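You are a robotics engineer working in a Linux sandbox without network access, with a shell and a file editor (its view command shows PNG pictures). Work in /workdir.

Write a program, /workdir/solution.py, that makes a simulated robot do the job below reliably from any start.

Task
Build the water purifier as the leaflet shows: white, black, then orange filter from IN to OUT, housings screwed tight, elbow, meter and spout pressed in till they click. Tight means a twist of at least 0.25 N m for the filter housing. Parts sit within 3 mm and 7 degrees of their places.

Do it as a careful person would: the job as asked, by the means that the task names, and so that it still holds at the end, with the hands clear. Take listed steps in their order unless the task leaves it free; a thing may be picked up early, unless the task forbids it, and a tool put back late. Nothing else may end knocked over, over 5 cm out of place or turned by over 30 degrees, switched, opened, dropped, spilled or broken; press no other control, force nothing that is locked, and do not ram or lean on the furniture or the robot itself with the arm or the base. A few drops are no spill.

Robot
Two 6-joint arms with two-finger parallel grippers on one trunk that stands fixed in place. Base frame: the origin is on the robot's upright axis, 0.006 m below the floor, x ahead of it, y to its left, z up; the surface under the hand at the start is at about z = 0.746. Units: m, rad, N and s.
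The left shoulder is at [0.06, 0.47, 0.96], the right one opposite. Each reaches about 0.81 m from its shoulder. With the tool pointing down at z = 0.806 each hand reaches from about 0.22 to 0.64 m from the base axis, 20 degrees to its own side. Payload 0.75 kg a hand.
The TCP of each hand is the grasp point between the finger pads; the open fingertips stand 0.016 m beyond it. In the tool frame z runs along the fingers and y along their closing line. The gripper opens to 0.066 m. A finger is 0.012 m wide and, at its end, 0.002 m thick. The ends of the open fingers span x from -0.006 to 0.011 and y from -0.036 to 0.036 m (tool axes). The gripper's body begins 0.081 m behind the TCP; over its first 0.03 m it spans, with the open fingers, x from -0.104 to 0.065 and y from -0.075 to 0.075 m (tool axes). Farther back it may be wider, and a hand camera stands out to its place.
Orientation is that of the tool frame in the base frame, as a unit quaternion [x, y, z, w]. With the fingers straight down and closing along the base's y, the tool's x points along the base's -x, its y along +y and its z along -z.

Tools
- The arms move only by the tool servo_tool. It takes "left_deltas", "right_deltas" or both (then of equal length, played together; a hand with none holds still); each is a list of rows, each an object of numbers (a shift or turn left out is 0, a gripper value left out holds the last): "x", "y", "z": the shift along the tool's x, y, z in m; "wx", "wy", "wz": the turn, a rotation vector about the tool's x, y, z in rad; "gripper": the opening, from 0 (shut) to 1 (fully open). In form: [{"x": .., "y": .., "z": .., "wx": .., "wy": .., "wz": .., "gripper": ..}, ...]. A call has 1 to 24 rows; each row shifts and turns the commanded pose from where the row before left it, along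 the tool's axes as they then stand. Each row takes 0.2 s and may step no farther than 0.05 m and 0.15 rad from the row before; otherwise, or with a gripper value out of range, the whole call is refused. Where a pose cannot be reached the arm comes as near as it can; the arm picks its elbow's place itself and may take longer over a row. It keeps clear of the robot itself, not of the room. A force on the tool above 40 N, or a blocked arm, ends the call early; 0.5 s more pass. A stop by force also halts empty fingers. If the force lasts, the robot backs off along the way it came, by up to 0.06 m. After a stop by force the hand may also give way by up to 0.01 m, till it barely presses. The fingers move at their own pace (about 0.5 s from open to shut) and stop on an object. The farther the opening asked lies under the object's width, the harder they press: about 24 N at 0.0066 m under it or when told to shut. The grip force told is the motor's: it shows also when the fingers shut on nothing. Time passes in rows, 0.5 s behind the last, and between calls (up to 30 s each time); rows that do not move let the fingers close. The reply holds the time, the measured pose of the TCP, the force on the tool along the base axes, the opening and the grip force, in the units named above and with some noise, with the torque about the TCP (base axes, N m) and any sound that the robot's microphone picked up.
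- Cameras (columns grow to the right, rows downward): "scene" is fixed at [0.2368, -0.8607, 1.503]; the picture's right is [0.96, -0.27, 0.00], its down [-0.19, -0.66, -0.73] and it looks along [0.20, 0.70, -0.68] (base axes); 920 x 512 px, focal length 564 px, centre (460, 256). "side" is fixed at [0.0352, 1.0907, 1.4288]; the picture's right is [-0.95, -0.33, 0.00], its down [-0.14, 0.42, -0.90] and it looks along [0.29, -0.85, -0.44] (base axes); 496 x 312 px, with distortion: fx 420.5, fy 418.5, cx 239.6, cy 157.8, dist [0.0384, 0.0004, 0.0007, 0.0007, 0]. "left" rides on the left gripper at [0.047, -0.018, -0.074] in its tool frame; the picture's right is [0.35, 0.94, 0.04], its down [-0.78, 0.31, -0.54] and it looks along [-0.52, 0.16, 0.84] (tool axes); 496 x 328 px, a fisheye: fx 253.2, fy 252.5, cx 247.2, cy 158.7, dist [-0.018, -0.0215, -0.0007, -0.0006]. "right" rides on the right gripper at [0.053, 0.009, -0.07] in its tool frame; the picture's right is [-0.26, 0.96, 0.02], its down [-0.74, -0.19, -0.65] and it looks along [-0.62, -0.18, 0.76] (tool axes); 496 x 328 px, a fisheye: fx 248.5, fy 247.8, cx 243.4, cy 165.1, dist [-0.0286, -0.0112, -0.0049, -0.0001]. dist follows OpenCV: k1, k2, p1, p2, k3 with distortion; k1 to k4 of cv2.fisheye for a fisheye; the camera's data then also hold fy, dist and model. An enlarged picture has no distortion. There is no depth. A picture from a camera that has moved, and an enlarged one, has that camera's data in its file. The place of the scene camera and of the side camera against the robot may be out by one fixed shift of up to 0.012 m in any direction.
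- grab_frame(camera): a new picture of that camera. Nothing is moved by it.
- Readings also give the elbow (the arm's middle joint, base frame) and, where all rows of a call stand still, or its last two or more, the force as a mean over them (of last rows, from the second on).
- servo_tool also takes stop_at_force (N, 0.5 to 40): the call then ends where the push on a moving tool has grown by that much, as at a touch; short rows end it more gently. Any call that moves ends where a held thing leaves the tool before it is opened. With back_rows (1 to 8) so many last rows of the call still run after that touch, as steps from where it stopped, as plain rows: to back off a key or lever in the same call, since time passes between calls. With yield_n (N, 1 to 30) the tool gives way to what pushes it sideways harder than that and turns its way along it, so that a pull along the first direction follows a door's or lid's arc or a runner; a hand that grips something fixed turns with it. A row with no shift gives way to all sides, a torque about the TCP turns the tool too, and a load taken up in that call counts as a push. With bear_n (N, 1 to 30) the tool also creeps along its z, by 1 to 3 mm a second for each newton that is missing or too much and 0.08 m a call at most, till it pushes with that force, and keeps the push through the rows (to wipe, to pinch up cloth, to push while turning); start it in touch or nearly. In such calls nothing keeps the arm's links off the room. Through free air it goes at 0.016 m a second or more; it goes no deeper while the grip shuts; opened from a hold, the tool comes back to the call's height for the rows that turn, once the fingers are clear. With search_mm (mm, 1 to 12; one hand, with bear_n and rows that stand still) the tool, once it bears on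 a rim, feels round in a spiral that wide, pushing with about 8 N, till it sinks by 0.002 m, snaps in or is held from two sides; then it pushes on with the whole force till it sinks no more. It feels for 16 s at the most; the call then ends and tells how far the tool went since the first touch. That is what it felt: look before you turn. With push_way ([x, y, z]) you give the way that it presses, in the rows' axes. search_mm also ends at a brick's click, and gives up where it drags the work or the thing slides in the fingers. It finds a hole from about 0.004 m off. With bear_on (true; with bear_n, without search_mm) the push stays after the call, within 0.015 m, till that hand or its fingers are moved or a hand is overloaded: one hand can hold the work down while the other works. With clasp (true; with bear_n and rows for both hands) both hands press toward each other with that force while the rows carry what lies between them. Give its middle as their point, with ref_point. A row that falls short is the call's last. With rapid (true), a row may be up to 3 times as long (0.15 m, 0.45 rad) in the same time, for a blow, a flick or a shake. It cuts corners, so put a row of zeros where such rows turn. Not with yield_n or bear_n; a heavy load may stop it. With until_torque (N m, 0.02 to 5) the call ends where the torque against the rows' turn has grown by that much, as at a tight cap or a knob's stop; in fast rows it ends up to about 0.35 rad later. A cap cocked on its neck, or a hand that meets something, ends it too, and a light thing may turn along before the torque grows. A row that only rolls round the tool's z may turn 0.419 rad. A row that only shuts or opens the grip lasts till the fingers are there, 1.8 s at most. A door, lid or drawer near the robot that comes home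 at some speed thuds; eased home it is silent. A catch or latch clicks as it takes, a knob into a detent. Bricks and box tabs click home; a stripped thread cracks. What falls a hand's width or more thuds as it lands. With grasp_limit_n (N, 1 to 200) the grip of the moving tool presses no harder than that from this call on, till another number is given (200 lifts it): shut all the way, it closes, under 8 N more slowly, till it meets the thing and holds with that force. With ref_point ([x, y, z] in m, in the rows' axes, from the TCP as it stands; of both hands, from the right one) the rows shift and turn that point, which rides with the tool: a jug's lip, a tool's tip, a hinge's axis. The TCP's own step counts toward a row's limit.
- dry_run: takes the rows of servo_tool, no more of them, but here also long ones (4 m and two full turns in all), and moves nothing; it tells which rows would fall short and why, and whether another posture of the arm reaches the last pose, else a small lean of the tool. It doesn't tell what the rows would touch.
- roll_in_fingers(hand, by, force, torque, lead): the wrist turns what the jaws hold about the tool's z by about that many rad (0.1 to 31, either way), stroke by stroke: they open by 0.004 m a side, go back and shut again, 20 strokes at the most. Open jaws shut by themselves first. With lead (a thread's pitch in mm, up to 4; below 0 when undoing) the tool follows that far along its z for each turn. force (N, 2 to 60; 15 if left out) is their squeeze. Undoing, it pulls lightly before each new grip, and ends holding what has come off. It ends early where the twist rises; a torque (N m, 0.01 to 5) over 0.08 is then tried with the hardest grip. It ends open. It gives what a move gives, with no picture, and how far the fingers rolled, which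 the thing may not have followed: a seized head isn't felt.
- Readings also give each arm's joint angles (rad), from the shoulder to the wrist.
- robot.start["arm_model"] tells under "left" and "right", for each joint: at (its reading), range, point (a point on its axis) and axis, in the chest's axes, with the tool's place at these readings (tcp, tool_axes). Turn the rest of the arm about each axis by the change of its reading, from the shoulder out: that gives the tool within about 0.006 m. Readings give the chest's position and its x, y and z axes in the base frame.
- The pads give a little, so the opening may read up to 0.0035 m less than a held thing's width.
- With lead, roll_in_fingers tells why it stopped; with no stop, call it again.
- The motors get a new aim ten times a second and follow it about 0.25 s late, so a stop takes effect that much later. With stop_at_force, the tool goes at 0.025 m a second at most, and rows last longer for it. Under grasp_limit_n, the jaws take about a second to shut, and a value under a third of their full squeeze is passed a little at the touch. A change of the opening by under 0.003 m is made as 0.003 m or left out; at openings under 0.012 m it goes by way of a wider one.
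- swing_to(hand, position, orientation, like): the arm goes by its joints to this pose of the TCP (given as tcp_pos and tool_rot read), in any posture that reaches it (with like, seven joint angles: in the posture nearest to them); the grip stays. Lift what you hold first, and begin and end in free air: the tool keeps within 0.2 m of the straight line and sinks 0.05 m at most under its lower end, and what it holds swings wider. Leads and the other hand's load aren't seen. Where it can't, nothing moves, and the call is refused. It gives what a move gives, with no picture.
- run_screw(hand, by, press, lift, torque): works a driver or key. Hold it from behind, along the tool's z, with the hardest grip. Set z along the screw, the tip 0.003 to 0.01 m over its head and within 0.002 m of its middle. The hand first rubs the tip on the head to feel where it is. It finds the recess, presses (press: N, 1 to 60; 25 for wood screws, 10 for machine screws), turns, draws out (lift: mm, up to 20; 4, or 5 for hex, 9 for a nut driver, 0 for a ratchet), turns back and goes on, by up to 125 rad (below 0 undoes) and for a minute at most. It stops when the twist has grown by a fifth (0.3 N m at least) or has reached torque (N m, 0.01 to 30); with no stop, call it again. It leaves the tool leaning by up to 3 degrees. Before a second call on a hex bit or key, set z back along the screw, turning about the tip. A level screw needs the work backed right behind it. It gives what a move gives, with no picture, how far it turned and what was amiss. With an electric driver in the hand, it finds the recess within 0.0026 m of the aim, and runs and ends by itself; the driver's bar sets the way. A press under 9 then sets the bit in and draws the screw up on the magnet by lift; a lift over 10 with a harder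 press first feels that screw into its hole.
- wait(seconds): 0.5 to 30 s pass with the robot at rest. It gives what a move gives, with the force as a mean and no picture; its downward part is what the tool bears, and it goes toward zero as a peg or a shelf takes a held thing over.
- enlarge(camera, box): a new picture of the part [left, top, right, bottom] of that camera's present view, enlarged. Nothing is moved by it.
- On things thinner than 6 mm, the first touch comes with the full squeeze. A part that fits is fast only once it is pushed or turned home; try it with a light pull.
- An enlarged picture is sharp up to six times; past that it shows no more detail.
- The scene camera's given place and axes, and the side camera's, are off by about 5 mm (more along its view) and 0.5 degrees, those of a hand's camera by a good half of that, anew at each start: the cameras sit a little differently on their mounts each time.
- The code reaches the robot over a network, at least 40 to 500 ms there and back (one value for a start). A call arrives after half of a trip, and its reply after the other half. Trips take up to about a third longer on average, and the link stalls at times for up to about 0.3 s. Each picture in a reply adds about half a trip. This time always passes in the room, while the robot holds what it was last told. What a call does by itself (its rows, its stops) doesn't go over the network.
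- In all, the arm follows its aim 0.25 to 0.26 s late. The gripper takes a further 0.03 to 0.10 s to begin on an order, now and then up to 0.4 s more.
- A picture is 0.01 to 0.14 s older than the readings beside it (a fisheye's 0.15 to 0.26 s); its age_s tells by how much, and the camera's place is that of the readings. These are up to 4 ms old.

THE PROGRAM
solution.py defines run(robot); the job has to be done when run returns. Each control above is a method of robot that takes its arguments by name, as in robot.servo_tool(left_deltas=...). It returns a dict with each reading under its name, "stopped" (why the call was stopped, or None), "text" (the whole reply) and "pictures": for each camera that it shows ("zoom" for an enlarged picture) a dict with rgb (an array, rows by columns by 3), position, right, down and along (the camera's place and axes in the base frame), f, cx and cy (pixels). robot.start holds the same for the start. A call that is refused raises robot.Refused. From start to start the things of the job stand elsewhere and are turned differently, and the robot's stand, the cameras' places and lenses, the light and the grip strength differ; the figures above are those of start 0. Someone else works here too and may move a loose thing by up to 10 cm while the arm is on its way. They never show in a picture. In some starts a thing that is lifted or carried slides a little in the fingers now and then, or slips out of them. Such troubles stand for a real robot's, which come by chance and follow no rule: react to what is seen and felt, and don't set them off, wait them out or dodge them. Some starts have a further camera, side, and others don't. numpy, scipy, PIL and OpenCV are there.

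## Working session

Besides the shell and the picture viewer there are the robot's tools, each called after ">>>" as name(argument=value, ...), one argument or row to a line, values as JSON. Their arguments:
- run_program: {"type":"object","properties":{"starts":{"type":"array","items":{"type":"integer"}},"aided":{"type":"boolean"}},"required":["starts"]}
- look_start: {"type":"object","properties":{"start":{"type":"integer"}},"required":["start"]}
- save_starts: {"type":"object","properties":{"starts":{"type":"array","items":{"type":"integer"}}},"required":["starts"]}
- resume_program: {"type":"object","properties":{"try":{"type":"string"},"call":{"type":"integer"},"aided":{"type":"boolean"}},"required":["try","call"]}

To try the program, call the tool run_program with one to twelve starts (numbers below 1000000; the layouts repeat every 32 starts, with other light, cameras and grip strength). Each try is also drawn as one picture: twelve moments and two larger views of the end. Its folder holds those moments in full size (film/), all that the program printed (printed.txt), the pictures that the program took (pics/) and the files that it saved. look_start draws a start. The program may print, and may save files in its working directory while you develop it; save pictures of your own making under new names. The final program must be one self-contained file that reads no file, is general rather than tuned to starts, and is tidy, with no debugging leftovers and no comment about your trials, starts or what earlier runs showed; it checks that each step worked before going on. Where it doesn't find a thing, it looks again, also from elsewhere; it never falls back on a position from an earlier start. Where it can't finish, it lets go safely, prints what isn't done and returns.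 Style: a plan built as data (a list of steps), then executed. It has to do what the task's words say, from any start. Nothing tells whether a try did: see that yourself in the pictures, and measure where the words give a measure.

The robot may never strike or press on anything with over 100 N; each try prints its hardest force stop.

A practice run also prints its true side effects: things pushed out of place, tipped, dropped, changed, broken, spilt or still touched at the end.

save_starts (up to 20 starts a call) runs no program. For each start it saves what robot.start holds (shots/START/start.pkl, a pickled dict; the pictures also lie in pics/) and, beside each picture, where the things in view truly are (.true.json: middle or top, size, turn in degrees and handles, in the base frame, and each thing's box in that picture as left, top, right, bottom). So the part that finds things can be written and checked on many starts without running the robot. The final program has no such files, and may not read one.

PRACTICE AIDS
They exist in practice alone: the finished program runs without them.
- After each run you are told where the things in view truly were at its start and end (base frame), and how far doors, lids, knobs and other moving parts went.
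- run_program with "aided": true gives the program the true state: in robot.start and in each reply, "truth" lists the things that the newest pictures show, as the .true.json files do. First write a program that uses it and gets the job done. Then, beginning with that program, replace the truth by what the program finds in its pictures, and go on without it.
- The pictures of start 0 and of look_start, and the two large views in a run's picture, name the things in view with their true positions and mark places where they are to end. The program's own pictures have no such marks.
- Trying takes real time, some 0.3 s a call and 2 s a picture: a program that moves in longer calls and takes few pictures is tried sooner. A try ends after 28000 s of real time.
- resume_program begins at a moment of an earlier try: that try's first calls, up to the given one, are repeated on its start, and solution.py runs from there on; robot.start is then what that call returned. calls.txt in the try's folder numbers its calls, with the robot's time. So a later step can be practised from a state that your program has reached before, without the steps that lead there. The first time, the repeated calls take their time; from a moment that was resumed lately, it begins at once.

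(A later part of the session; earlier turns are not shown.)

```bash
cd /workdir && cat src/j_work.py src/k_run.py
```

```text
# ---------------------------------------------------------------------------------------------------- handling

# How far a part may have slid in the fingers: as a rule, and if it is not seen within that.
SLIDES = [spreads(np.array([shift, 0.3, shift]), np.array([1, angle, 1])) for shift, angle in ((1, 2), (5, 10), (15, 15))]
MOST_TRIES_WITH_LOAD = 3


class Handler(Finder):
    """Takes parts and puts them somewhere."""

    def miss(self, thing, words):
        thing.blanks.append(thing.middle)
        thing.lose()
        raise Trouble(words)

    def confirm(self, leg):
        """Sees, from just above it, that the part is still where it was."""
        cell, thing = self.cell, leg.thing
        before = thing.pose @ leg.hold.frame
        thing.loosen_about(thing.shape.bounds[0], rest_doubt(thing.kind, thing.local, 3, 4))
        if not (any(cell.watch(thing, [leg.arm.side])) or any(cell.watch(thing, cell.fixed_cameras))):
            self.miss(thing, f"the {thing.name} is not where it was")
        if norm((thing.pose @ leg.hold.frame - before)[:3, 3]) > 8 * MM:
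            raise Trouble(f"the {thing.name} needs another hold")

    def close_on(self, leg):
        """Shuts the fingers, and checks by their opening that the part is between them."""
        self.set_opening(leg.arm, 0)
        if not max(leg.hold.width - 4 * MM, 2 * MM) < leg.arm.opening < leg.hold.width + 3 * MM:
            self.miss(leg.thing, f"the fingers missed the {leg.thing.name}")

    def approach(self, leg):
        """Brings the open fingers round the part."""
        thing, arm, opening = leg.thing, leg.arm, opening_for(leg.hold.width)
        way = way_back(thing.name, thing.pose @ leg.hold.frame)
        arm.shunned.append(thing.pose @ leg.hold.frame)
        self.set_opening(arm, opening)
        self.travel(arm, arm.posture(shifted(thing.pose @ leg.hold.frame, way)))
        self.confirm(leg)
        arm.way_out = opening, way
        for back in [back for back in (0.1, 0.028, 0.012, 0.004, 0) if back < norm(way)]:
            self.glide(arm, shifted(thing.pose @ leg.hold.frame, back * unit(way)))
            if back == 0.028:
                self.confirm(leg)
        arm.shunned.pop()

    def take(self, leg):
        thing, arm = leg.thing, leg.arm
        self.approach(leg)
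        arm.shunned.append(arm.hand.pose)
        self.close_on(leg)
        thing.hand_over(arm.hand)
        thing.local = shifted(thing.local, -apply(thing.local, leg.hold.frame[:3, 3])[1] * Y)
        arm.load, arm.tries_with_load = thing, 0
        if not leg.stop.holds(thing):
            self.lift(arm)
        arm.shunned.pop()

    def see_load(self, arm, cameras, others=()):
        """Sees how the part sits in the fingers, where it may have slid."""
        thing = arm.load
        radius = max(0.06, thing.shape.bounds[1] + 0.02) if others else None
        for doubt in SLIDES:
            thing.loosen_about(inverse(thing.local)[:3, 3], doubt)
            verdicts = self.cell.watch(thing, cameras, others, radius)
            if any(verdicts) or not verdicts:
                return
        thing.set(arm.hand, thing.local, SLIDES[0])

    def lift(self, arm):
        """Raises the part straight out of what it stands in."""
        thing = arm.load
        if thing.depth:
            self.glide(arm, shifted(arm.hand.pose, (thing.depth + HOVER) * Z))
            thing.depth, thing.clicked = 0, False
            self.see_load(arm, [arm.side])

    def aim(self, leg, height):
        """The frame of the hand that holds the part so high over the leg's stop."""
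        return shifted(leg.stop.pose, height * Z) @ inverse(leg.thing.local)

    def line_up(self, leg, entry):
        """Brings the part to just above a height at which it enters something, by what the cameras show of both."""
        cell, arm, base, before = self.cell, leg.arm, leg.stop.base, leg.thing.local
        self.glide(arm, self.aim(leg, entry + 0.012))
        if base is cell.table:
            self.see_load(arm, [arm.side])
        else:
            cell.manifold.loosen(spreads(np.array([0.3, 0.3, 0]), 0.1 * Z))
            cell.see(cell.panorama(arm.side), cell.manifold)
            if base is not cell.manifold:
                base.loosen(spreads(0, np.array([0.7, 0.7, 0])))
            self.see_load(arm, [arm.side] + cell.fixed_cameras, [base])
        if step_size(self.aim(leg, 0), leg.stop.pose @ inverse(before)) > 0.6:
            raise Trouble(f"the {leg.thing.name} slid in the fingers")
        for height in (0.008, 0.005, 0.002):
            self.glide(arm, self.aim(leg, entry + height))

    def lowest(self, leg):
        """The least height over the stop to which the hand has room to go; a pushed part may slide in the fingers."""
        thing, arm, stop = leg.thing, leg.arm, leg.stop
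        balls = np.vstack([finger_balls(arm.opening), finger_balls(opening_for(leg.hold.width)), arm.body])
        heights, radii = np.arange(3, -26 if stop.push else -3.1, -0.5) * MM, balls[:, 3]
        middles = apply(self.aim(leg, 0), balls[:, :3]) + heights[:, None, None] * Z
        free = ((clearances(self.cell, middles, radii, [thing]).min(1) > (-2.5 if stop.push else 0.3) * MM)
                & (gaps_to(thing.shape, stop.pose, middles, radii)[:, radii > 0].min(1) > 0))
        return heights[max(np.cumprod(free).sum() - 1, 0)]

    def sink(self, leg):
        """Lowers the part till it rests; where it sticks, the push grows as far as is safe there."""
        thing, arm, stop, lowest = leg.thing, leg.arm, leg.stop, self.lowest(leg)
        thing.depth, push, trim = max(stop.entries[0], SOCKET_DEPTH), 0, np.zeros(3)
        for _ in range(24):
            before = stop.offset(thing)[2]
            aim = self.aim(leg, before - 2 * MM if push else max(before - 4 * MM, lowest))
            stopped = self.glide(arm, shifted(aim, trim), push)["stopped"]
            aside, height = stop.offset(thing) * (1, 1, 0), stop.offset(thing)[2]
            trim = np.clip(trim - unit(aside) * max(norm(aside) - MM, 0), -3 * MM, 3 * MM)
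            if stopped or thing.clicked or height < lowest + 0.7 * MM:
                break
            if before - height < MM:
                limit = stop.push if height < 3 * MM else np.clip(stop.push, 6, np.inf if stop.holds(thing) else 12)
                if push >= limit:
                    break
                push = min(push + 6, limit)
        if push:
            self.glide(arm, self.aim(leg, height), 0)
        if not (stop.holds(thing) if stop.entries[-1] else height < 4 * MM):
            raise Trouble(f"the {thing.name} did not go down into its place")

    def let_go(self, leg):
        """Opens the fingers and backs off; the part is taken to stay as it was held."""
        thing, arm = leg.thing, leg.arm
        thing.hand_over(leg.stop.base)
        arm.load, arm.way_out = None, (opening_for(leg.hold.width), way_back(thing.name, arm.hand.pose))
        self.back_off(arm)

    def put(self, leg):
        """Brings the held part to the leg's stop; if it stands in that already, it is only turned and pushed."""
        thing, arm, stop = leg.thing, leg.arm, leg.stop
        arm.shunned.append(self.aim(leg, 0))
        turning = straight(arm, self.aim(leg, stop.offset(thing)[2])) if stop.holds(thing) else None
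        if turning is not None:
            self.follow(arm, turning, 0)
        else:
            self.lift(arm)
            self.travel(arm, arm.posture(self.aim(leg, stop.entries[0] + HOVER)))
            for entry in stop.entries:
                thing.depth = stop.entries[0] - entry
                self.line_up(leg, entry)
        self.sink(leg)
        arm.shunned.pop()
        self.let_go(leg)

    def see_left(self, leg):
        """Sees whether the part stayed where it was let go."""
        self.see_at(leg.thing, leg.stop.base, leg.stop.local)

    def put_down(self, arm):
        """Gets rid of the held part: on a free spot if that can be, else on whatever it comes to rest on below."""
        thing, arm.tries_with_load = arm.load, max(arm.tries_with_load, MOST_TRIES_WITH_LOAD) + 1
        leg = arm.tries_with_load <= MOST_TRIES_WITH_LOAD + 1 and resting_leg(self.cell, thing)
        if leg:
            self.put(leg)
            return self.see_left(leg)
        for _ in range(60):
            before = arm.hand.pose
            if self.glide(arm, shifted(before, -7 * MM * Z), 0)["stopped"] or (before - arm.hand.pose)[2, 3] < 2 * MM:
                break
        thing.lose()
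        arm.load, arm.way_out = None, (opening_for(arm.opening + MM), way_back(thing.name, arm.hand.pose))
        return self.back_off(arm)

    def carry(self, things, choose):
        """Does the leg that choose gives for the parts, and gives it back.

        Where the leg ends is chosen anew once it is seen how the part really sits in the fingers."""
        arm = next(filter(None, map(self.cell.arm_with, things)), None)
        if not arm:
            leg = choose(things)
            if not leg:
                raise Trouble(f"no hand can bring the {things[0].name} to its place")
            self.take(leg)
            arm = leg.arm
        leg = arm.tries_with_load < MOST_TRIES_WITH_LOAD and choose([arm.load])
        if not leg:
            self.put_down(arm)
            raise Trouble(f"the {things[0].name} needs another hold")
        arm.tries_with_load += 1
        self.put(leg)
        return leg

    def free_hands(self):
        for arm in self.cell.arms.values():
            self.back_off(arm)

    def withdraw(self):
        """Puts down what is still held, and takes both hands away."""
        for arm in self.cell.arms.values():
            if arm.load:
                self.put_down(arm)
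        self.park_both()


# ---------------------------------------------------------------------------------------------------- building

SCREW_PUSH = 4
SEATED_TORQUE, TIGHT_READING = 0.35, 0.5
MOST_TURN, STROKE_RESERVE = 2000 * DEG, 15 * DEG


class Seat(namedtuple("Seat", "part base foot yaw entries release push")):
    """Where a part belongs on a base: its foot (mm) and yaw (degrees), the heights at which the foot meets something
    on the way down, the height at which the part is let go, and the hardest push (N) that it gets."""

    @property
    def home(self):
        return pose(np.array(self.foot) * MM, turn(self.yaw * DEG * Z))

    def stop(self, cell):
        return Stop(cell.named(self.base)[0], shifted(self.home, (self.release - self.foot[2]) * MM * Z),
                    tuple((entry - self.release) * MM for entry in self.entries), self.push)

    def has(self, thing, height=1.8 * MM):
        """Whether the part was seen in the seat, at most so high over its home."""
        off = inverse(self.home) @ thing.local
        yaw = 0 if thing.kind.round else abs(yaw_of(off[:3, 0]))
        return (isinstance(thing.parent, Thing) and thing.parent.name == self.base and norm(off[:2, 3]) < 2.5 * MM
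                and off[2, 3] < height and max(angle_between(off[:3, 2], Z), yaw) < 4.5 * DEG)


class Builder(Handler):
    """Fits the parts."""

    def find_again(self, thing, seat):
        """Looks for a lost part, first in the seat if it was last seen over that; an insert is hidden there."""
        goal = seat.stop(self.cell)
        over = thing.last_seen is not None and norm((thing.last_seen - goal.pose[:3, 3])[:2]) < thing.shape.bounds[1]
        guess = (goal.base, seat.home) if over and seat.part not in INSERTS else None
        if not self.locate(thing, guess):
            if not (over and seat.part in INSERTS):
                raise Trouble(f"the {thing.name} was not found")
            thing.set(goal.base, seat.home, SEAT_DOUBT)
        if thing.parent is goal.base:
            thing.depth = max(goal.entries[0], SOCKET_DEPTH)

    def bring(self, seat, is_there):
        """Carries a part to the seat, leg by leg, till it is seen to be there; gives the part."""
        cell, goal = self.cell, seat.stop(self.cell)
        for _ in range(7):
            things = [thing for thing in cell.named(seat.part) if not thing.fitted]
            for thing in things:
                if not thing.parent:
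                    self.find_again(thing, seat)
                if is_there(thing):
                    return thing
            things = [thing for thing in things if cell.arm_with(thing) or goal.holds(thing)] or things
            leg = self.carry(things, lambda some: next_leg(cell, some, goal)[1])
            if leg.last and seat.part in INSERTS:
                leg.thing.set(goal.base, seat.home, SEAT_DOUBT)
            elif not (leg.last and seat.part == "ring" and self.see_at(leg.thing, goal.base, seat.home)):
                self.see_left(leg)
        raise Trouble(f"the {seat.part} did not get home")

    def set_aside(self, seats):
        """Moves the parts that would be out of reach behind the manifold once those before them stand on it."""
        cell, homes, foreseen = self.cell, {"manifold": pose()}, []
        for i, seat in enumerate(seats):
            goal = seat.stop(cell)
            goal = goal._replace(base=cell.manifold, local=homes[seat.base] @ goal.local)
            if all(later.part != seat.part for later in seats[i + 1:]):
                for thing in cell.named(seat.part):
                    if not thing.parent and thing.last_seen is not None:
                        self.locate(thing)
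                    if cell.arm_with(thing) or (thing in cell.loose and better_early(cell, thing, goal, foreseen)):
                        self.see_left(self.carry([thing], lambda some: early_leg(cell, some[0], goal, foreseen)[1]))
            homes[seat.part] = homes[seat.base] @ seat.home
            foreseen.append((KINDS[seat.part].shape, cell.manifold.pose @ homes[seat.part]))

    def place(self, seat):
        self.bring(seat, seat.has).fitted = True

    def click_in(self, seat):
        self.bring(seat, lambda thing: thing.clicked and seat.has(thing)).fitted = True

    def swivel(self, leg, start, end, push=None, **options):
        """Turns the hand clockwise about the axis of the part, from one angle past the leg's hold to another."""
        place, angles = leg.thing.pose, np.linspace(start, end, 2 + int(abs(end - start) / (7.5 * DEG)))[1:]
        hands = place @ frames(np.zeros(3), spin(2, -angles)) @ leg.hold.frame
        if push is not None:
            hands[:, 2, 3] = leg.arm.hand.pose[2, 3]
        reply = self.follow(leg.arm, leg.arm.posture(hands), push, **options)
        lag = yaw_of((inverse(place) @ leg.arm.hand.pose @ inverse(hands[-1]) @ place)[:3, 0])
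        return reply, end - lag

    def tighten(self, leg, angle):
        """Goes on in small steps from where the twist began to grow; tells whether the housing then is tight."""
        for start in angle + np.arange(3) * 6 * DEG:
            reply, _ = self.swivel(leg, start, start + 6 * DEG, SCREW_PUSH)
            if reply[f"{leg.arm.side}_wrist_torque"][2] > TIGHT_READING:
                return True
        return False

    def screw_down(self, leg, stroke):
        """Turns the housing, stroke by stroke, till it is tight."""
        for _ in range(int(MOST_TURN / stroke)):
            self.close_on(leg)
            reply, angle = self.swivel(leg, 0, stroke, SCREW_PUSH, until_torque=SEATED_TORQUE)
            if "torque" in (reply["stopped"] or "") and self.tighten(leg, angle):
                return
            self.set_opening(leg.arm, FULL_OPENING)
            self.swivel(leg, angle, 0)
        raise Trouble("the housing did not get tight")

    def screw_on(self, seat):
        cell = self.cell
        thing = self.bring(seat, lambda housing: seat.has(housing, 9 * MM))
        thing.set(cell.manifold, shifted(seat.home, 3 * MM * Z), spreads(np.array([0.5, 0.5, 3]), 0.3))
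        leg, span = longest_stroke(cell, thing)
        self.approach(leg)
        leg.arm.shunned.append(leg.arm.hand.pose)
        thing.local = shifted(thing.local, (seat.home[2, 3] + 3 * MM - thing.local[2, 3]) * Z)
        self.screw_down(leg, span - STROKE_RESERVE)
        self.back_off(leg.arm)
        thing.fitted = self.see_at(thing, cell.manifold, seat.home) and seat.has(thing)
        if not thing.fitted:
            raise Trouble("the housing is not down on its ring")


# ---------------------------------------------------------------------------------------------------- the plan

Step = namedtuple("Step", "words action arguments", defaults=((),))


def on_boss(part, colour, height, entries, release, push):
    return Seat(part, "manifold", (0, BOSSES[colour], height), 0, entries, release, push)


def in_port(part, port, yaw, depth, release_depth, push):
    x, y, top = PORTS[port]
    return Seat(part, "manifold", (x, y, top - depth), yaw, (top,), top - release_depth, push)


RING_STEPS = [Step(f"lay a ring round the {colour} filter's boss", Builder.place,
                   [on_boss("ring", colour, 0, (17,), 17, 0)]) for colour in BOSSES]
FILTER_STEPS = [Step(f"set the {colour} filter on its spigot", Builder.place,
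                     [on_boss(f"{colour} filter", colour, 16, (32,), 16, 12)]) for colour in BOSSES]
PLUG_STEPS = [Step(f"push a plug into the {colour} filter", Builder.place,
                   [Seat("plug", f"{colour} filter", (0, 0, 86.5), 0, (95,), 86.5, 24)]) for colour in BOSSES]
HOUSING_STEPS = [Step(f"screw a housing tight over the {colour} filter", Builder.screw_on,
                      [on_boss("housing", colour, 5, (120, 16), 11, 4)]) for colour in ("black", "white", "orange")]
PORT_STEPS = [
    Step("put the strainer into IN", Builder.place, [in_port("strainer", "IN", 0, 38, 7, 0)]),
    Step("put the restrictor into OUT", Builder.place, [in_port("restrictor", "OUT", 0, 38, 7, 0)]),
    Step("click the spout into OUT", Builder.click_in, [in_port("spout", "OUT", 180, 17, 17, 30)]),
    Step("click the elbow into IN", Builder.click_in, [in_port("elbow", "IN", 90, 17, 17, 30)]),
    Step("click the meter into its port", Builder.click_in, [in_port("meter", "METER", 0, 17, 17, 30)]),
]
SEATS = [step.arguments[0] for step in FILTER_STEPS + PLUG_STEPS + HOUSING_STEPS + PORT_STEPS]
SET_ASIDE = Step("set aside the parts that would get out of reach", Builder.set_aside, [SEATS])
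WITHDRAW = Step("take the hands away", Builder.withdraw)
PLAN = [
    Step("look over the table", Builder.survey),
    *(Step(f"learn the errors of the {side} arm", Builder.calibrate, [side]) for side in HANDS),
    Step("find the remaining parts", Builder.find_the_rest),
    *RING_STEPS,
    SET_ASIDE,
    *FILTER_STEPS,
    *PLUG_STEPS,
    SET_ASIDE,
    *HOUSING_STEPS,
    *PORT_STEPS,
    WITHDRAW,
]
ATTEMPTS = 12


def attempt(builder, step):
    """Does the step, again after each mishap; gives the last mishap if it could not be done."""
    mishap = None
    for _ in range(ATTEMPTS):
        try:
            builder.free_hands()
            step.action(builder, *step.arguments)
            return None
        except (Trouble, builder.robot.Refused) as trouble:
            mishap = trouble
    return mishap


def run(robot):
    builder = Builder(robot)
    for done, step in enumerate(PLAN):
        mishap = attempt(builder, step)
        if mishap:
            attempt(builder, WITHDRAW)
            print(f"Stopped, because {mishap}. Not done: {'; '.join(step.words for step in PLAN[done:-1])}.")
            return
    print("The purifier is built.")
```

```bash
cd /workdir && cat src/c_models.py tools/dev.py tools/off.py tools/log.sh tools/build.sh exp/full.py tools/ed.py
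```

```text
def manifold_shape():
    """Its frame: at the foot of the middle boss, x away from the ports, y toward IN, z up."""
    shape, edge = Shape(3.0), 6.3
    shape.colour = "white"
    corners = [(-96.2, -143.7), (36.2, -143.7), (36.2, 143.7), (-96.2, 143.7)]
    levels = (-edge, edge - 30)
    for level in levels:
        shape.loop([(*corner, level) for corner in corners], edge)
    for corner in corners:
        shape.line((*corner, levels[0]), (*corner, levels[1]), edge)
    shape.hull([np.add((*corner, level), edge * unit(way)) for corner in corners for level in levels
                for way in itertools.product((-1, 0, 1), repeat=3) if any(way)])
    shape.paint([(x, y, 0) for x in (-32, 32) for y in (-130, -45, 45, 130)])
    for (x, y, top), colour in zip(PORTS.values(), ("green", "any", "blue")):
        shape.colour = "white"
        shape.drum(13, 0, top - 4, (x, y, 0), rims=(True, False), painted=False)
        shape.colour = colour
        shape.drum(12, top - 4, top, (x, y, 0), painted=False)
        shape.circle((x, y, top), 8.2)
        shape.paint(ring_of((x, y, top), 10, Z, 6))
    shape.colour = "grey"
    for y in BOSSES.values():
        shape.drum(24.5, 0, 14, (0, y, 0), painted=False)
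        shape.face(22.5, 16, 2, (0, y, 0), painted=0)
        shape.drum(7, 16, 32, (0, y, 0), rims=(False, True), painted=False)
    for end in (1, -1):
        shape.hull(list(itertools.product((-44, -16), (140 * end, 170 * end), (-30, -24))))
    return shape


def ring_shape():
    shape = Shape(3.0)
    shape.colour = "red"
    shape.circle((0, 0, 2.5), 27.3, Z, 2.6)
    centres = ring_of((0, 0, 2.5), 27.3, Z, 16)
    for a, b in zip(centres, np.roll(centres, 1, axis=0)):
        shape.rod(a, b, 2.2)
    shape.paint(centres + 2 * Z)
    return shape


def filter_shape(colour):
    shape = Shape(2.5)
    shape.colour = colour
    shape.drum(19, 6, 89, rims=(False, False))
    shape.colour = "grey"
    for low, end in ((0, 0), (89, 95)):
        shape.drum(19.5, low, low + 6, painted=False)
        shape.circle((0, 0, end), 8.5)
        shape.paint(ring_of((0, 0, end), 14, Z, 6))
    return shape


def plug_shape():
    shape = Shape(2.0)
    shape.colour = "yellow"
    shape.drum(7.1, 0, 8.5, rims=(True, False), painted=False)
    shape.drum(12, 8.5, 16)
    shape.rod((0, 0, 16), (0, 0, 17), 11)
    shape.paint(np.vstack([ring_of((0, 0, 17), 7, Z, 6), ring_of((0, 0, 0), 4, Z, 3)]))
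    return shape


def insert_shape(side_colour, end_colour):
    shape = Shape(1.5)
    shape.colour = side_colour
    shape.drum(6.1, 1, 17)
    shape.colour = end_colour
    shape.face(5.2, 18, 1)
    shape.face(5.2, 0, 1, axis=-Z)
    return shape


def meter_shape():
    shape = Shape(2.0)
    shape.colour = "orange"
    shape.drum(6, 0, 17, rims=(True, False))
    shape.drum(9.3, 17, 27.2, rims=(True, False), painted=False)
    shape.colour = "black"
    shape.drum(19, 27.2, 40.3)
    shape.colour = "white"
    shape.face(16.5, 41.7, 1.4)
    return shape


def bend(radius, height, angle, count):
    angles = np.linspace(0, angle, count)
    return np.c_[radius * (1 - np.cos(angles)), 0 * angles, height + radius * np.sin(angles)]


def elbow_shape():
    shape = Shape(2.0)
    shape.colour = "green"
    shape.drum(6.1, 0, 16.8, rims=(True, False))
    shape.drum(9.5, 16.8, 23.8)
    shape.drum(8.5, 23.8, 32.2, rims=(False, False))
    shape.pipe(bend(8.5, 32.2, np.pi / 2, 9), 8.5)
    shape.drum(8.5, 8.5, 20.3, (0, 0, 40.7), X, rims=(False, True))
    shape.colour = "white"
    shape.drum(7, 20.3, 24.4, (0, 0, 40.7), X, rims=(False, True))
    return shape


def spout_shape():
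    shape = Shape(2.5)
    shape.drum(6, 0, 17, rims=(True, False))
    shape.drum(9.5, 17, 24)
    shape.drum(5.9, 24, 84.1, rims=(False, False))
    shape.pipe(bend(24.9, 84.1, np.pi, 25), 5.9)
    shape.drum(5.9, 69.1, 84.1, (49.8, 0, 0), rims=(True, False))
    return shape


def housing_shape():
    shape = Shape(3.5)
    shape.drum(28.5, 16, 100, rims=(False, False))
    shape.colour = "blue"
    shape.drum(29.4, 0, 16)
    shape.circle((0, 0, 0), 26.4)
    shape.drum(29.3, 100, 120)
    shape.face(26.3, 123, 3)
    return shape


def holder_shape():
    shape = Shape(3.0)
    shape.colour = "wood"
    shape.block((-22, 22), (-85, 85), (0, 5))
    for y in HOLDER_SOCKETS:
        shape.drum(13, 5, 23, (0, y, 0), painted=False)
        shape.circle((0, y, 23), 6.5)
        shape.paint(ring_of((0, y, 23), 9.5, Z, 4))
    return shape


def rack_shape():
    shape = Shape(5.0)
    shape.colour = "wood"
    shape.block((-30, 30), (-125, 125), (0, 4.5))
    for x in (-14, 14):
        shape.block((x - 3.8, x + 3.8), (-125, 125), (4.5, RACK_HEIGHT))
        shape.paint([(x, y, RACK_HEIGHT) for y in (-90, -45, 0, 45, 90)])
    return shape


def leaflet_shape():
    """The board leans back from its foot, which lies along y."""
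    shape, up = Shape(12.0), np.array([np.sin(30 * DEG), 0, np.cos(30 * DEG)])
    shape.colour = "white"
    corners = [y * Y + rise * up + 3 * Z for y, rise in ((-210, 0), (210, 0), (210, 297), (-210, 297))]
    shape.loop(corners)
    shape.hull(corners + [(150, y, 0) for y in (-170, 170)])
    shape.paint([y * Y + rise * up + 4 * Z for y, rise in itertools.product((-202, 202), (20, 100, 180, 280))])
    return shape


def fingers_shape(opening):
    """Both fingers in the tool's frame, at an opening in mm."""
    shape = Shape(1.5)
    shape.colour = "black"
    for side in (1, -1):
        corners = (FINGER + (0, opening / 2, 0)) * (1, side, 1)
        for a, b in ((0, 1), (1, 4), (2, 5)):
            shape.line(corners[a], corners[b])
        shape.hull(corners)
        shape.paint((np.array([(3, 1.2, 5), (0, 2.2, -5), (6, 2.2, -5)]) + (0, opening / 2, 0)) * (1, side, 1))
    return shape


BOSSES = {"white": 90, "black": 0, "orange": -90}
PORTS = {"IN": (-78, 125, 38), "METER": (-78, 45, 20), "OUT": (-78, -125, 38)}
HOLDER_SOCKETS = (-60, 0, 60)
SOCKET_FLOOR = 7
RACK_HEIGHT = 13.8
MANIFOLD_HEIGHT = 30
# Corners of a finger, with y counted outward from half the opening.
FINGER = np.array([(8.45, 0, 16.3), (-1.55, 0, 16.3), (8.45, 1.4, 16.3), (-1.55, 1.4, 16.3), (-18.3, 4.7, -29.7),
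                   (14.5, 15.3, -14.7), (19.6, 7, -40), (19, 26, -40), (-21, 6, -40), (-21, 14, -40)])

# A place for the fingers: the point between the pads (mm), the width there, how far that point lies from the
# fingertips, how much it is disliked, the way that the fingers close (None: any way across the part's axis), and the
# height on the part that fingers from above must not pass.
Grip = namedtuple("Grip", "point width bite cost closing floor", defaults=(0, None, None))
# A kind of thing: what points down as it stands or lies, the likeliest first; the ways in which it may be put down;
# whether it is round; and the poses, in its own frame, in which it looks much the same.
Kind = namedtuple("Kind", "shape downs relays grips round twins", defaults=((-Z,), (), (), False, ()))

FILTER_GRIPS = (Grip((0, 0, 83), 38.5, 10), Grip((0, 0, 65), 38, 10, 0.4))
HOUSING_GRIPS = (Grip((0, 0, 110), 58.6, 10), Grip((0, 0, 85), 57, 10, 0.2), Grip((0, 0, 110), 58.6, 5, 0.8),
                 Grip((0, 0, 35), 57, 5, 1.2), Grip((0, 0, 9), 58.6, 6, 1.5))
INSERT_GRIPS = (Grip((0, 0, 13.5), 12, 4, floor=8),)
ELBOW_GRIPS = (Grip((8, 0, 36.5), 33, 3.5, 0, X), Grip((0, 0, 32), 17, 6, 0, Y))
SPOUT_GRIPS = (Grip((0, 0, 33), 11.8, 6, floor=25.5), Grip((0, 0, 50), 11.8, 6, 0.6), Grip((0, 0, 76), 11.8, 8, 1.2))
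ELBOW_DOWNS = (Y - 0.05 * Z, -Y - 0.05 * Z)
KINDS = {
    "manifold": Kind(manifold_shape()),
    "leaflet": Kind(leaflet_shape()),
    "holder": Kind(holder_shape()),
    "rack": Kind(rack_shape()),
    "ring": Kind(ring_shape(), (-Z,), (-Z,), (Grip((0, 27.3, 2.5), 5, 2.5, floor=0),), True),
    **{f"{colour} filter": Kind(filter_shape(colour), (-Z, X), (-Z,), FILTER_GRIPS, True) for colour in BOSSES},
    "plug": Kind(plug_shape(), (-Z, Z, X - 0.55 * Z, X), (-Z,), (Grip((0, 0, 13), 24, 3, floor=9.5),), True),
    "housing": Kind(housing_shape(), (X, -Z, Z), (-Z, X), HOUSING_GRIPS, True, (pose(0.123 * Z, turn(np.pi * X)),)),
    "strainer": Kind(insert_shape("any", "grey"), (-Z, X), (-Z,), INSERT_GRIPS, True),
    "restrictor": Kind(insert_shape("purple", "purple"), (-Z, X), (-Z,), INSERT_GRIPS, True),
    "meter": Kind(meter_shape(), (-Z, Z, X - 0.48 * Z), (-Z,), (Grip((0, 0, 34), 38, 7),), True),
    "elbow": Kind(elbow_shape(), ELBOW_DOWNS, ELBOW_DOWNS, ELBOW_GRIPS),
    "spout": Kind(spout_shape(), (Y, -Y), (Y, -Y), SPOUT_GRIPS),
}


def resting(shape, down):
    """The pose of a shape that rests on the plane z = 0 with its middle over the origin."""
    rotation = turn_onto(unit(down), -Z)
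    middle = rotation @ shape.bounds[0] * (abs(down[2]) < 1)
    lowest = min([(corners @ rotation[2]).min() for corners, _ in shape.hulls] or [(shape.skin @ rotation[2]).min()])
    return pose((-middle[0], -middle[1], -lowest), rotation)

# ---- development wrapper (not part of the final program)
import os, sys, time, pickle, types, traceback, resource, io, re
np.set_printoptions(precision=1, suppress=True, linewidth=220)
DEV = types.SimpleNamespace(log=open('log.txt', 'w', buffering=1), calls=0, t=0.0, pics=0, n=0, data=[], last=None, truth=None, words=None)
def dlog(*a): print('%4d %6.1f' % (DEV.calls, DEV.t), *a, file=DEV.log)
class Spy:
    def __init__(s, robot): s._r = robot; s.start = robot.start; s.Refused = robot.Refused
    def __getattr__(s, name):
        if name.startswith('_'): raise AttributeError(name)
        f = getattr(s._r, name)
        def call(**k):
            DEV.calls += 1; r = f(**k); DEV.t = r.get('time', DEV.t); DEV.pics += name == 'enlarge'
            if 'time' in r: DEV.last = {a: b for a, b in r.items() if a not in ('pictures', 'truth')}
            if r.get('truth'): DEV.truth = r['truth']
            if r.get('stopped'): dlog('STOPPED', r['stopped'])
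            if r.get('heard'): dlog('SOUND', r['heard'])
            return r
        return call
def overlay(v, shape, places, screens, text, size=360):
    ss = [v.sight(shape, p, screens) for p in places]; px = np.vstack([s.pixels for s in ss])
    if not len(px): return
    lo, hi = px.min(0), px.max(0); c = (lo + hi) / 2; r = (hi - lo).max() * .6 + 12; k = size / (2 * r); off = size / 2 - k * c
    im = cv2.warpAffine(v.image.clip(0, 255).astype(np.uint8), np.array([[k, 0, off[0]], [0, k, off[1]]]), (size, size), flags=cv2.INTER_CUBIC)
    for s, col in zip(ss, ((0, 255, 255), (255, 0, 255))):
        for x, y in np.round(s.pixels * k + off).astype(int):
            if 0 <= x < size - 1 and 0 <= y < size: im[y, x:x + 2] = col
    cv2.putText(im, text, (2, 12), 0, .42, (255, 255, 0), 1); os.makedirs('fit', exist_ok=True); DEV.n += 1
    cv2.imwrite('fit/%04d_%03d.jpg' % (DEV.calls, DEV.n % 1000), im[..., ::-1], [cv2.IMWRITE_JPEG_QUALITY, 92])
def patch(cls, name):
    def deco(f):
        old = getattr(cls, name); setattr(cls, name, lambda *a, **k: f(old, *a, **k)); return f
    return deco
def mmdeg(t): return np.r_[t[:3] / MM, t[3:] / DEG]
@patch(View, 'find')
def _(old, v, shape, expected, doubt, screens=()):
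    f = old(v, shape, expected, doubt, screens); DEV.fit = (f, shape, expected, screens); return f
def _seen(cell, v, name, ok):
    cam = [n for n, c in cell.cameras.items() if c is v.camera][0]
    if DEV.fit is None: return
    f, shape, expected, screens = DEV.fit
    t = '%s %s %s' % (cam, name, ok) + (' e%.2f c%.2f s%.2f' % (f.edge_share, f.colour_share, f.seen_share) if f else '')
    dlog('   see', t, mmdeg(twist_between(expected, f.pose)) if f else '')
    overlay(v, shape, [expected] + ([f.pose] if f else []), screens, '%d ' % DEV.calls + t)
@patch(Cell, 'see')
def _(old, cell, v, thing):
    DEV.fit = None; ok = old(cell, v, thing); _seen(cell, v, thing.name, ok); return ok
@patch(Cell, 'see_fingers')
def _(old, cell, v, arm):
    DEV.fit = None; ok = old(cell, v, arm); _seen(cell, v, 'fingers', ok); return ok
@patch(Cell, 'search')
def _(old, cell, name, v, things, *a, **k):
    t = time.process_time(); old(cell, name, v, things, *a, **k)
    dlog('  search', name, things[0].name, '%d/%d' % (sum(bool(x.parent) for x in things), len(things)), '%.1fs' % (time.process_time() - t))
@patch(Mover, 'follow')
def _(old, w, arm, path, push=None, **k):
    q0 = arm.joints.read.copy(); off = arm.joints.offsets.copy(); r = old(w, arm, path, push, **k); s = arm.side
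    dlog('  move', s, len(path), 'err', mmdeg(twist_between(tool_at(s, path[-1]), tool_at(s, arm.q))), 'F', np.array(r[s + '_contact_force']), 'T', r[s + '_wrist_torque'], 'op %.1f' % (arm.opening / MM), '' if push is None else 'push %s' % push)
    DEV.data.append(dict(call=DEV.calls, side=s, q0=q0, path=path - off, q=arm.joints.read.copy(), cmd=arm.drive.command.copy(), push=push, F=r[s + '_contact_force'], T=r[s + '_wrist_torque'], load=arm.load and arm.load.name))
    return r
class _P(pickle.Pickler):
    def persistent_id(s, o):
        if isinstance(o, Spy): return 'robot'
        if isinstance(o, type) and globals().get(o.__name__) is o and o.__module__ == Cell.__module__: return o.__name__
class _U(pickle.Unpickler):
    def persistent_load(s, p): return s.robot if p == 'robot' else globals()[p]
def dump(worker, tag):
    lenses = worker.cell.lenses; worker.cell.lenses = {n: {**c, 'rgb': c['rgb'].shape} for n, c in lenses.items()}
    os.makedirs('state', exist_ok=True)
    with open('state/%s.pkl' % tag, 'wb') as f: _P(f).dump((worker, DEV.calls, DEV.last))
    worker.cell.lenses = lenses
def undump(path, robot=None):
    u = _U(open(path, 'rb')); u.robot = robot; worker, DEV.calls, DEV.last = u.load()
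    worker.cell.lenses = {n: {**c, 'rgb': np.zeros(c['rgb'], np.uint8)} for n, c in worker.cell.lenses.items()}
    return worker
def finish():
    pickle.dump(DEV.data, open('moves.pkl', 'wb'))
    s = 'calls %d pics %d sim %.0fs cpu %.0fs mem %dMB' % (DEV.calls, DEV.pics, DEV.t, time.process_time(), resource.getrusage(0).ru_maxrss / 1024); dlog(s); print(s)
import fcntl, ctypes
@patch(Cell, 'survey')
def _(old, cell, name, v):
    if name in HANDS: return old(cell, name, v)
    with open('/tmp/survey%d.lock' % (os.getpid() % 2), 'w') as f:
        fcntl.flock(f, fcntl.LOCK_EX); old(cell, name, v); v.layers.clear(); ctypes.CDLL('libc.so.6').malloc_trim(0)

def P(x,y,z,yaw=0): return pose(np.array([x,y,z])*MM,turn(yaw*DEG*Z))
def rel(c,t):
    p=inverse(c.manifold.pose)@t.pose; return np.r_[p[:3,3]/MM,np.arcsin(p[:2,2].clip(-1,1))/DEG,yaw_of(p[:3,0])/DEG]
def snap(w,tag,point,radius=.06,cams=None):
    os.makedirs('snap',exist_ok=True)
    for name in cams or w.cell.fixed_cameras:
        v=w.cell.photo(name,point,radius)
        if v: cv2.imwrite('snap/%04d_%s_%s.jpg'%(DEV.calls,tag,name),v.image.clip(0,255).astype(np.uint8)[...,::-1])
def tilt_of(h): return np.arccos(np.clip(-h[2,2],-1,1))/DEG
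@patch(Trouble,'__init__')
def _(old,e,text): old(e,text); dlog('TROUBLE',text); DEV.troubles.append('%d:%s'%(DEV.calls,text.replace('the ','')[:60]))
DEV.troubles=[]
_next_leg=next_leg
def next_leg(cell,things,goal,*a):
    t=time.process_time(); cost,leg=_next_leg(cell,things,goal,*a)
    dlog('LEG',things[0].name,'%.1f'%cost,'%.1fs'%(time.process_time()-t),*([leg.arm.side,'held' if leg.arm.load else '','tilt %.0f>%.0f'%(tilt_of(leg.thing.pose@leg.hold.frame),tilt_of(leg.stop.pose@leg.hold.frame)),'w%.0f'%(leg.hold.width/MM),'from',leg.thing.middle/MM,'to',leg.stop.local[:3,3]/MM,'yaw %.0f'%(yaw_of(leg.stop.local[:3,0])/DEG),leg.last] if leg else []))
    return cost,leg
@patch(Mover,'glide')
def _(old,w,arm,hand,push=None):
    r=old(w,arm,hand,push)
    if arm.load and norm((arm.load.pose-w.cell.manifold.pose)[:2,3])<.16: dlog('      at',rel(w.cell,arm.load))
    return r
@patch(Mover,'set_opening')
def _(old,w,arm,o):
    old(w,arm,o)
    if o==0: DEV.shut=arm.opening
@patch(Handler,'close_on')
def _(old,w,leg):
    d=mmdeg(twist_between(pose(),inverse(leg.thing.pose@leg.hold.frame)@leg.arm.hand.pose))
    try: old(w,leg)
    finally: dlog('CLOSED',leg.thing.name,'op %.1f of %.1f'%(DEV.shut/MM,leg.hold.width/MM),d)
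@patch(Handler,'see_load')
def _(old,w,arm,*a):
    b=inverse(arm.load.local); r=old(w,arm,*a); dlog('  INHAND',arm.load.name,mmdeg(twist_between(b,inverse(arm.load.local)))); return r
@patch(Finder,'see_at')
def _(old,w,t,*a):
    r=old(w,t,*a); dlog('SEEN',t.name,r,rel(w.cell,t) if t.parent else None); return r
@patch(Builder,'swivel')
def _(old,w,leg,a,b,push=None,**k):
    r,got=old(w,leg,a,b,push,**k)
    if push is not None: dlog('TURN %.0f>%.0f got %.1f'%(a/DEG,b/DEG,got/DEG),leg.arm.side,'tilt %.0f'%tilt_of(leg.arm.hand.pose),'T',r[leg.arm.side+'_wrist_torque'])
    return r,got
@patch(Finder,'locate')
def _(old,w,t,*a):
    r=old(w,t,*a); dlog('LOCATED',t.name,r,t.last_seen/MM if t.last_seen is not None else None,*([t.middle/MM,t.pose[:3,2]] if r else [])); return r
def run_steps(robot,steps,w=None,final=True,first=0):
    w=w or Builder(Spy(robot)); res='DONE'
    try:
        for i,step in enumerate(steps,first):
            dlog('STEP',i,step.words); m=attempt(w,step); dump(w,'s%d'%i)
            if i==3: dlog('MISSING',[t.name for t in w.cell.things if not t.parent])
            if m: res='FAILED %d %s'%(i,step.words); attempt(w,WITHDRAW); break
    except Exception: res='CRASH '+traceback.format_exc()[-500:]; dump(w,'crash')
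    dlog(res); print(res,'|'.join(DEV.troubles)[:600])
    if final: snap(w,'end',apply(w.cell.manifold.pose,np.array([-.03,0,.05])),.19)
    finish(); return w
import os; os.environ['OMP_NUM_THREADS']='1'; os.environ['OPENBLAS_NUM_THREADS']='1'
os.makedirs('/tmp/off',exist_ok=True); os.chdir('/tmp/off')
exec(open('/workdir/tools/lib.py').read()); exec(compile(open('/workdir/tools/dev.py').read(),'dev.py','exec'))
def pic(run,n,name='zoom'):
    p=glob.glob(f'/workdir/runs/{run}/pics/{n:03d}_{name}.png')[0]; d=json.load(open(p[:-4]+'.json')); d={k:np.array(v) if isinstance(v,list) else v for k,v in d.items()}; d['rgb']=cv2.imread(p)[...,::-1].copy(); return d
def state(run,tag): return undump(f'/workdir/runs/{run}/state/{tag}.pkl')
class Fake:
    Refused=Exception
    def __init__(s,run,n=0): s.run=run; s.files=sorted(glob.glob(f'/workdir/runs/{run}/pics/*_zoom.png')); s.i=n
    def enlarge(s,camera,box): s.i+=1; return {'pictures':{'zoom':pic(s.run,int(os.path.basename(s.files[s.i-1])[:3]))}}
TN={'sealing ring':'ring','filter plug':'plug','inlet strainer':'strainer','flow restrictor':'restrictor','filter housing':'housing','inlet elbow':'elbow','pressure meter':'meter'}
def truth(n):
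    out={}
    for f in glob.glob(f'/workdir/shots/{n}/pics/*.true.json'):
        d=json.load(open(f)); d=d if isinstance(d,list) else d['things']
        for t in d: out[(t['name'],tuple(t['centre']))]=(TN.get(t['name'],t['name']),np.array(t['centre']))
    return list(out.values())
#!/bin/bash
# log.sh run lo hi [all]: log lines without moves and good manifold fits
if [ -n "$4" ]; then pat='XXXX'; else pat='  move|see .* manifold True'; fi
awk -v a=$2 -v b=$3 '$1>=a && $1<=b {$2=""; print}' /workdir/runs/$1/log.txt | sed 's/ move/  move/' | grep -Ev "$pat" | tr -s ' ' | cut -c1-150
#!/bin/bash
# build.sh [experiment files]: solution.py = sources (+ dev wrapper + experiment)
cd /workdir
if [ -z "$1" ]; then cat src/[a-z]_*.py > solution.py; else cat src/[a-z]_*.py tools/dev.py "$@" > solution.py; fi
python3 -c "compile(open('solution.py').read(),'solution.py','exec')" && wc -l solution.py
ATTEMPTS=7
def run(robot):
    run_steps(robot,PLAN)
def sub(f,a,b,n=1):
    f='/workdir/'+f; s=open(f).read(); assert s.count(a)>=1,(f,a); assert n==0 or s.count(a)==1,('many',f,a); open(f,'w').write(s.replace(a,b))
def between(f,a,b,new):
    f='/workdir/'+f; s=open(f).read(); i=s.index(a); j=s.index(b,i+1) if b else len(s); open(f,'w').write(s[:i]+new+s[j:])
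```

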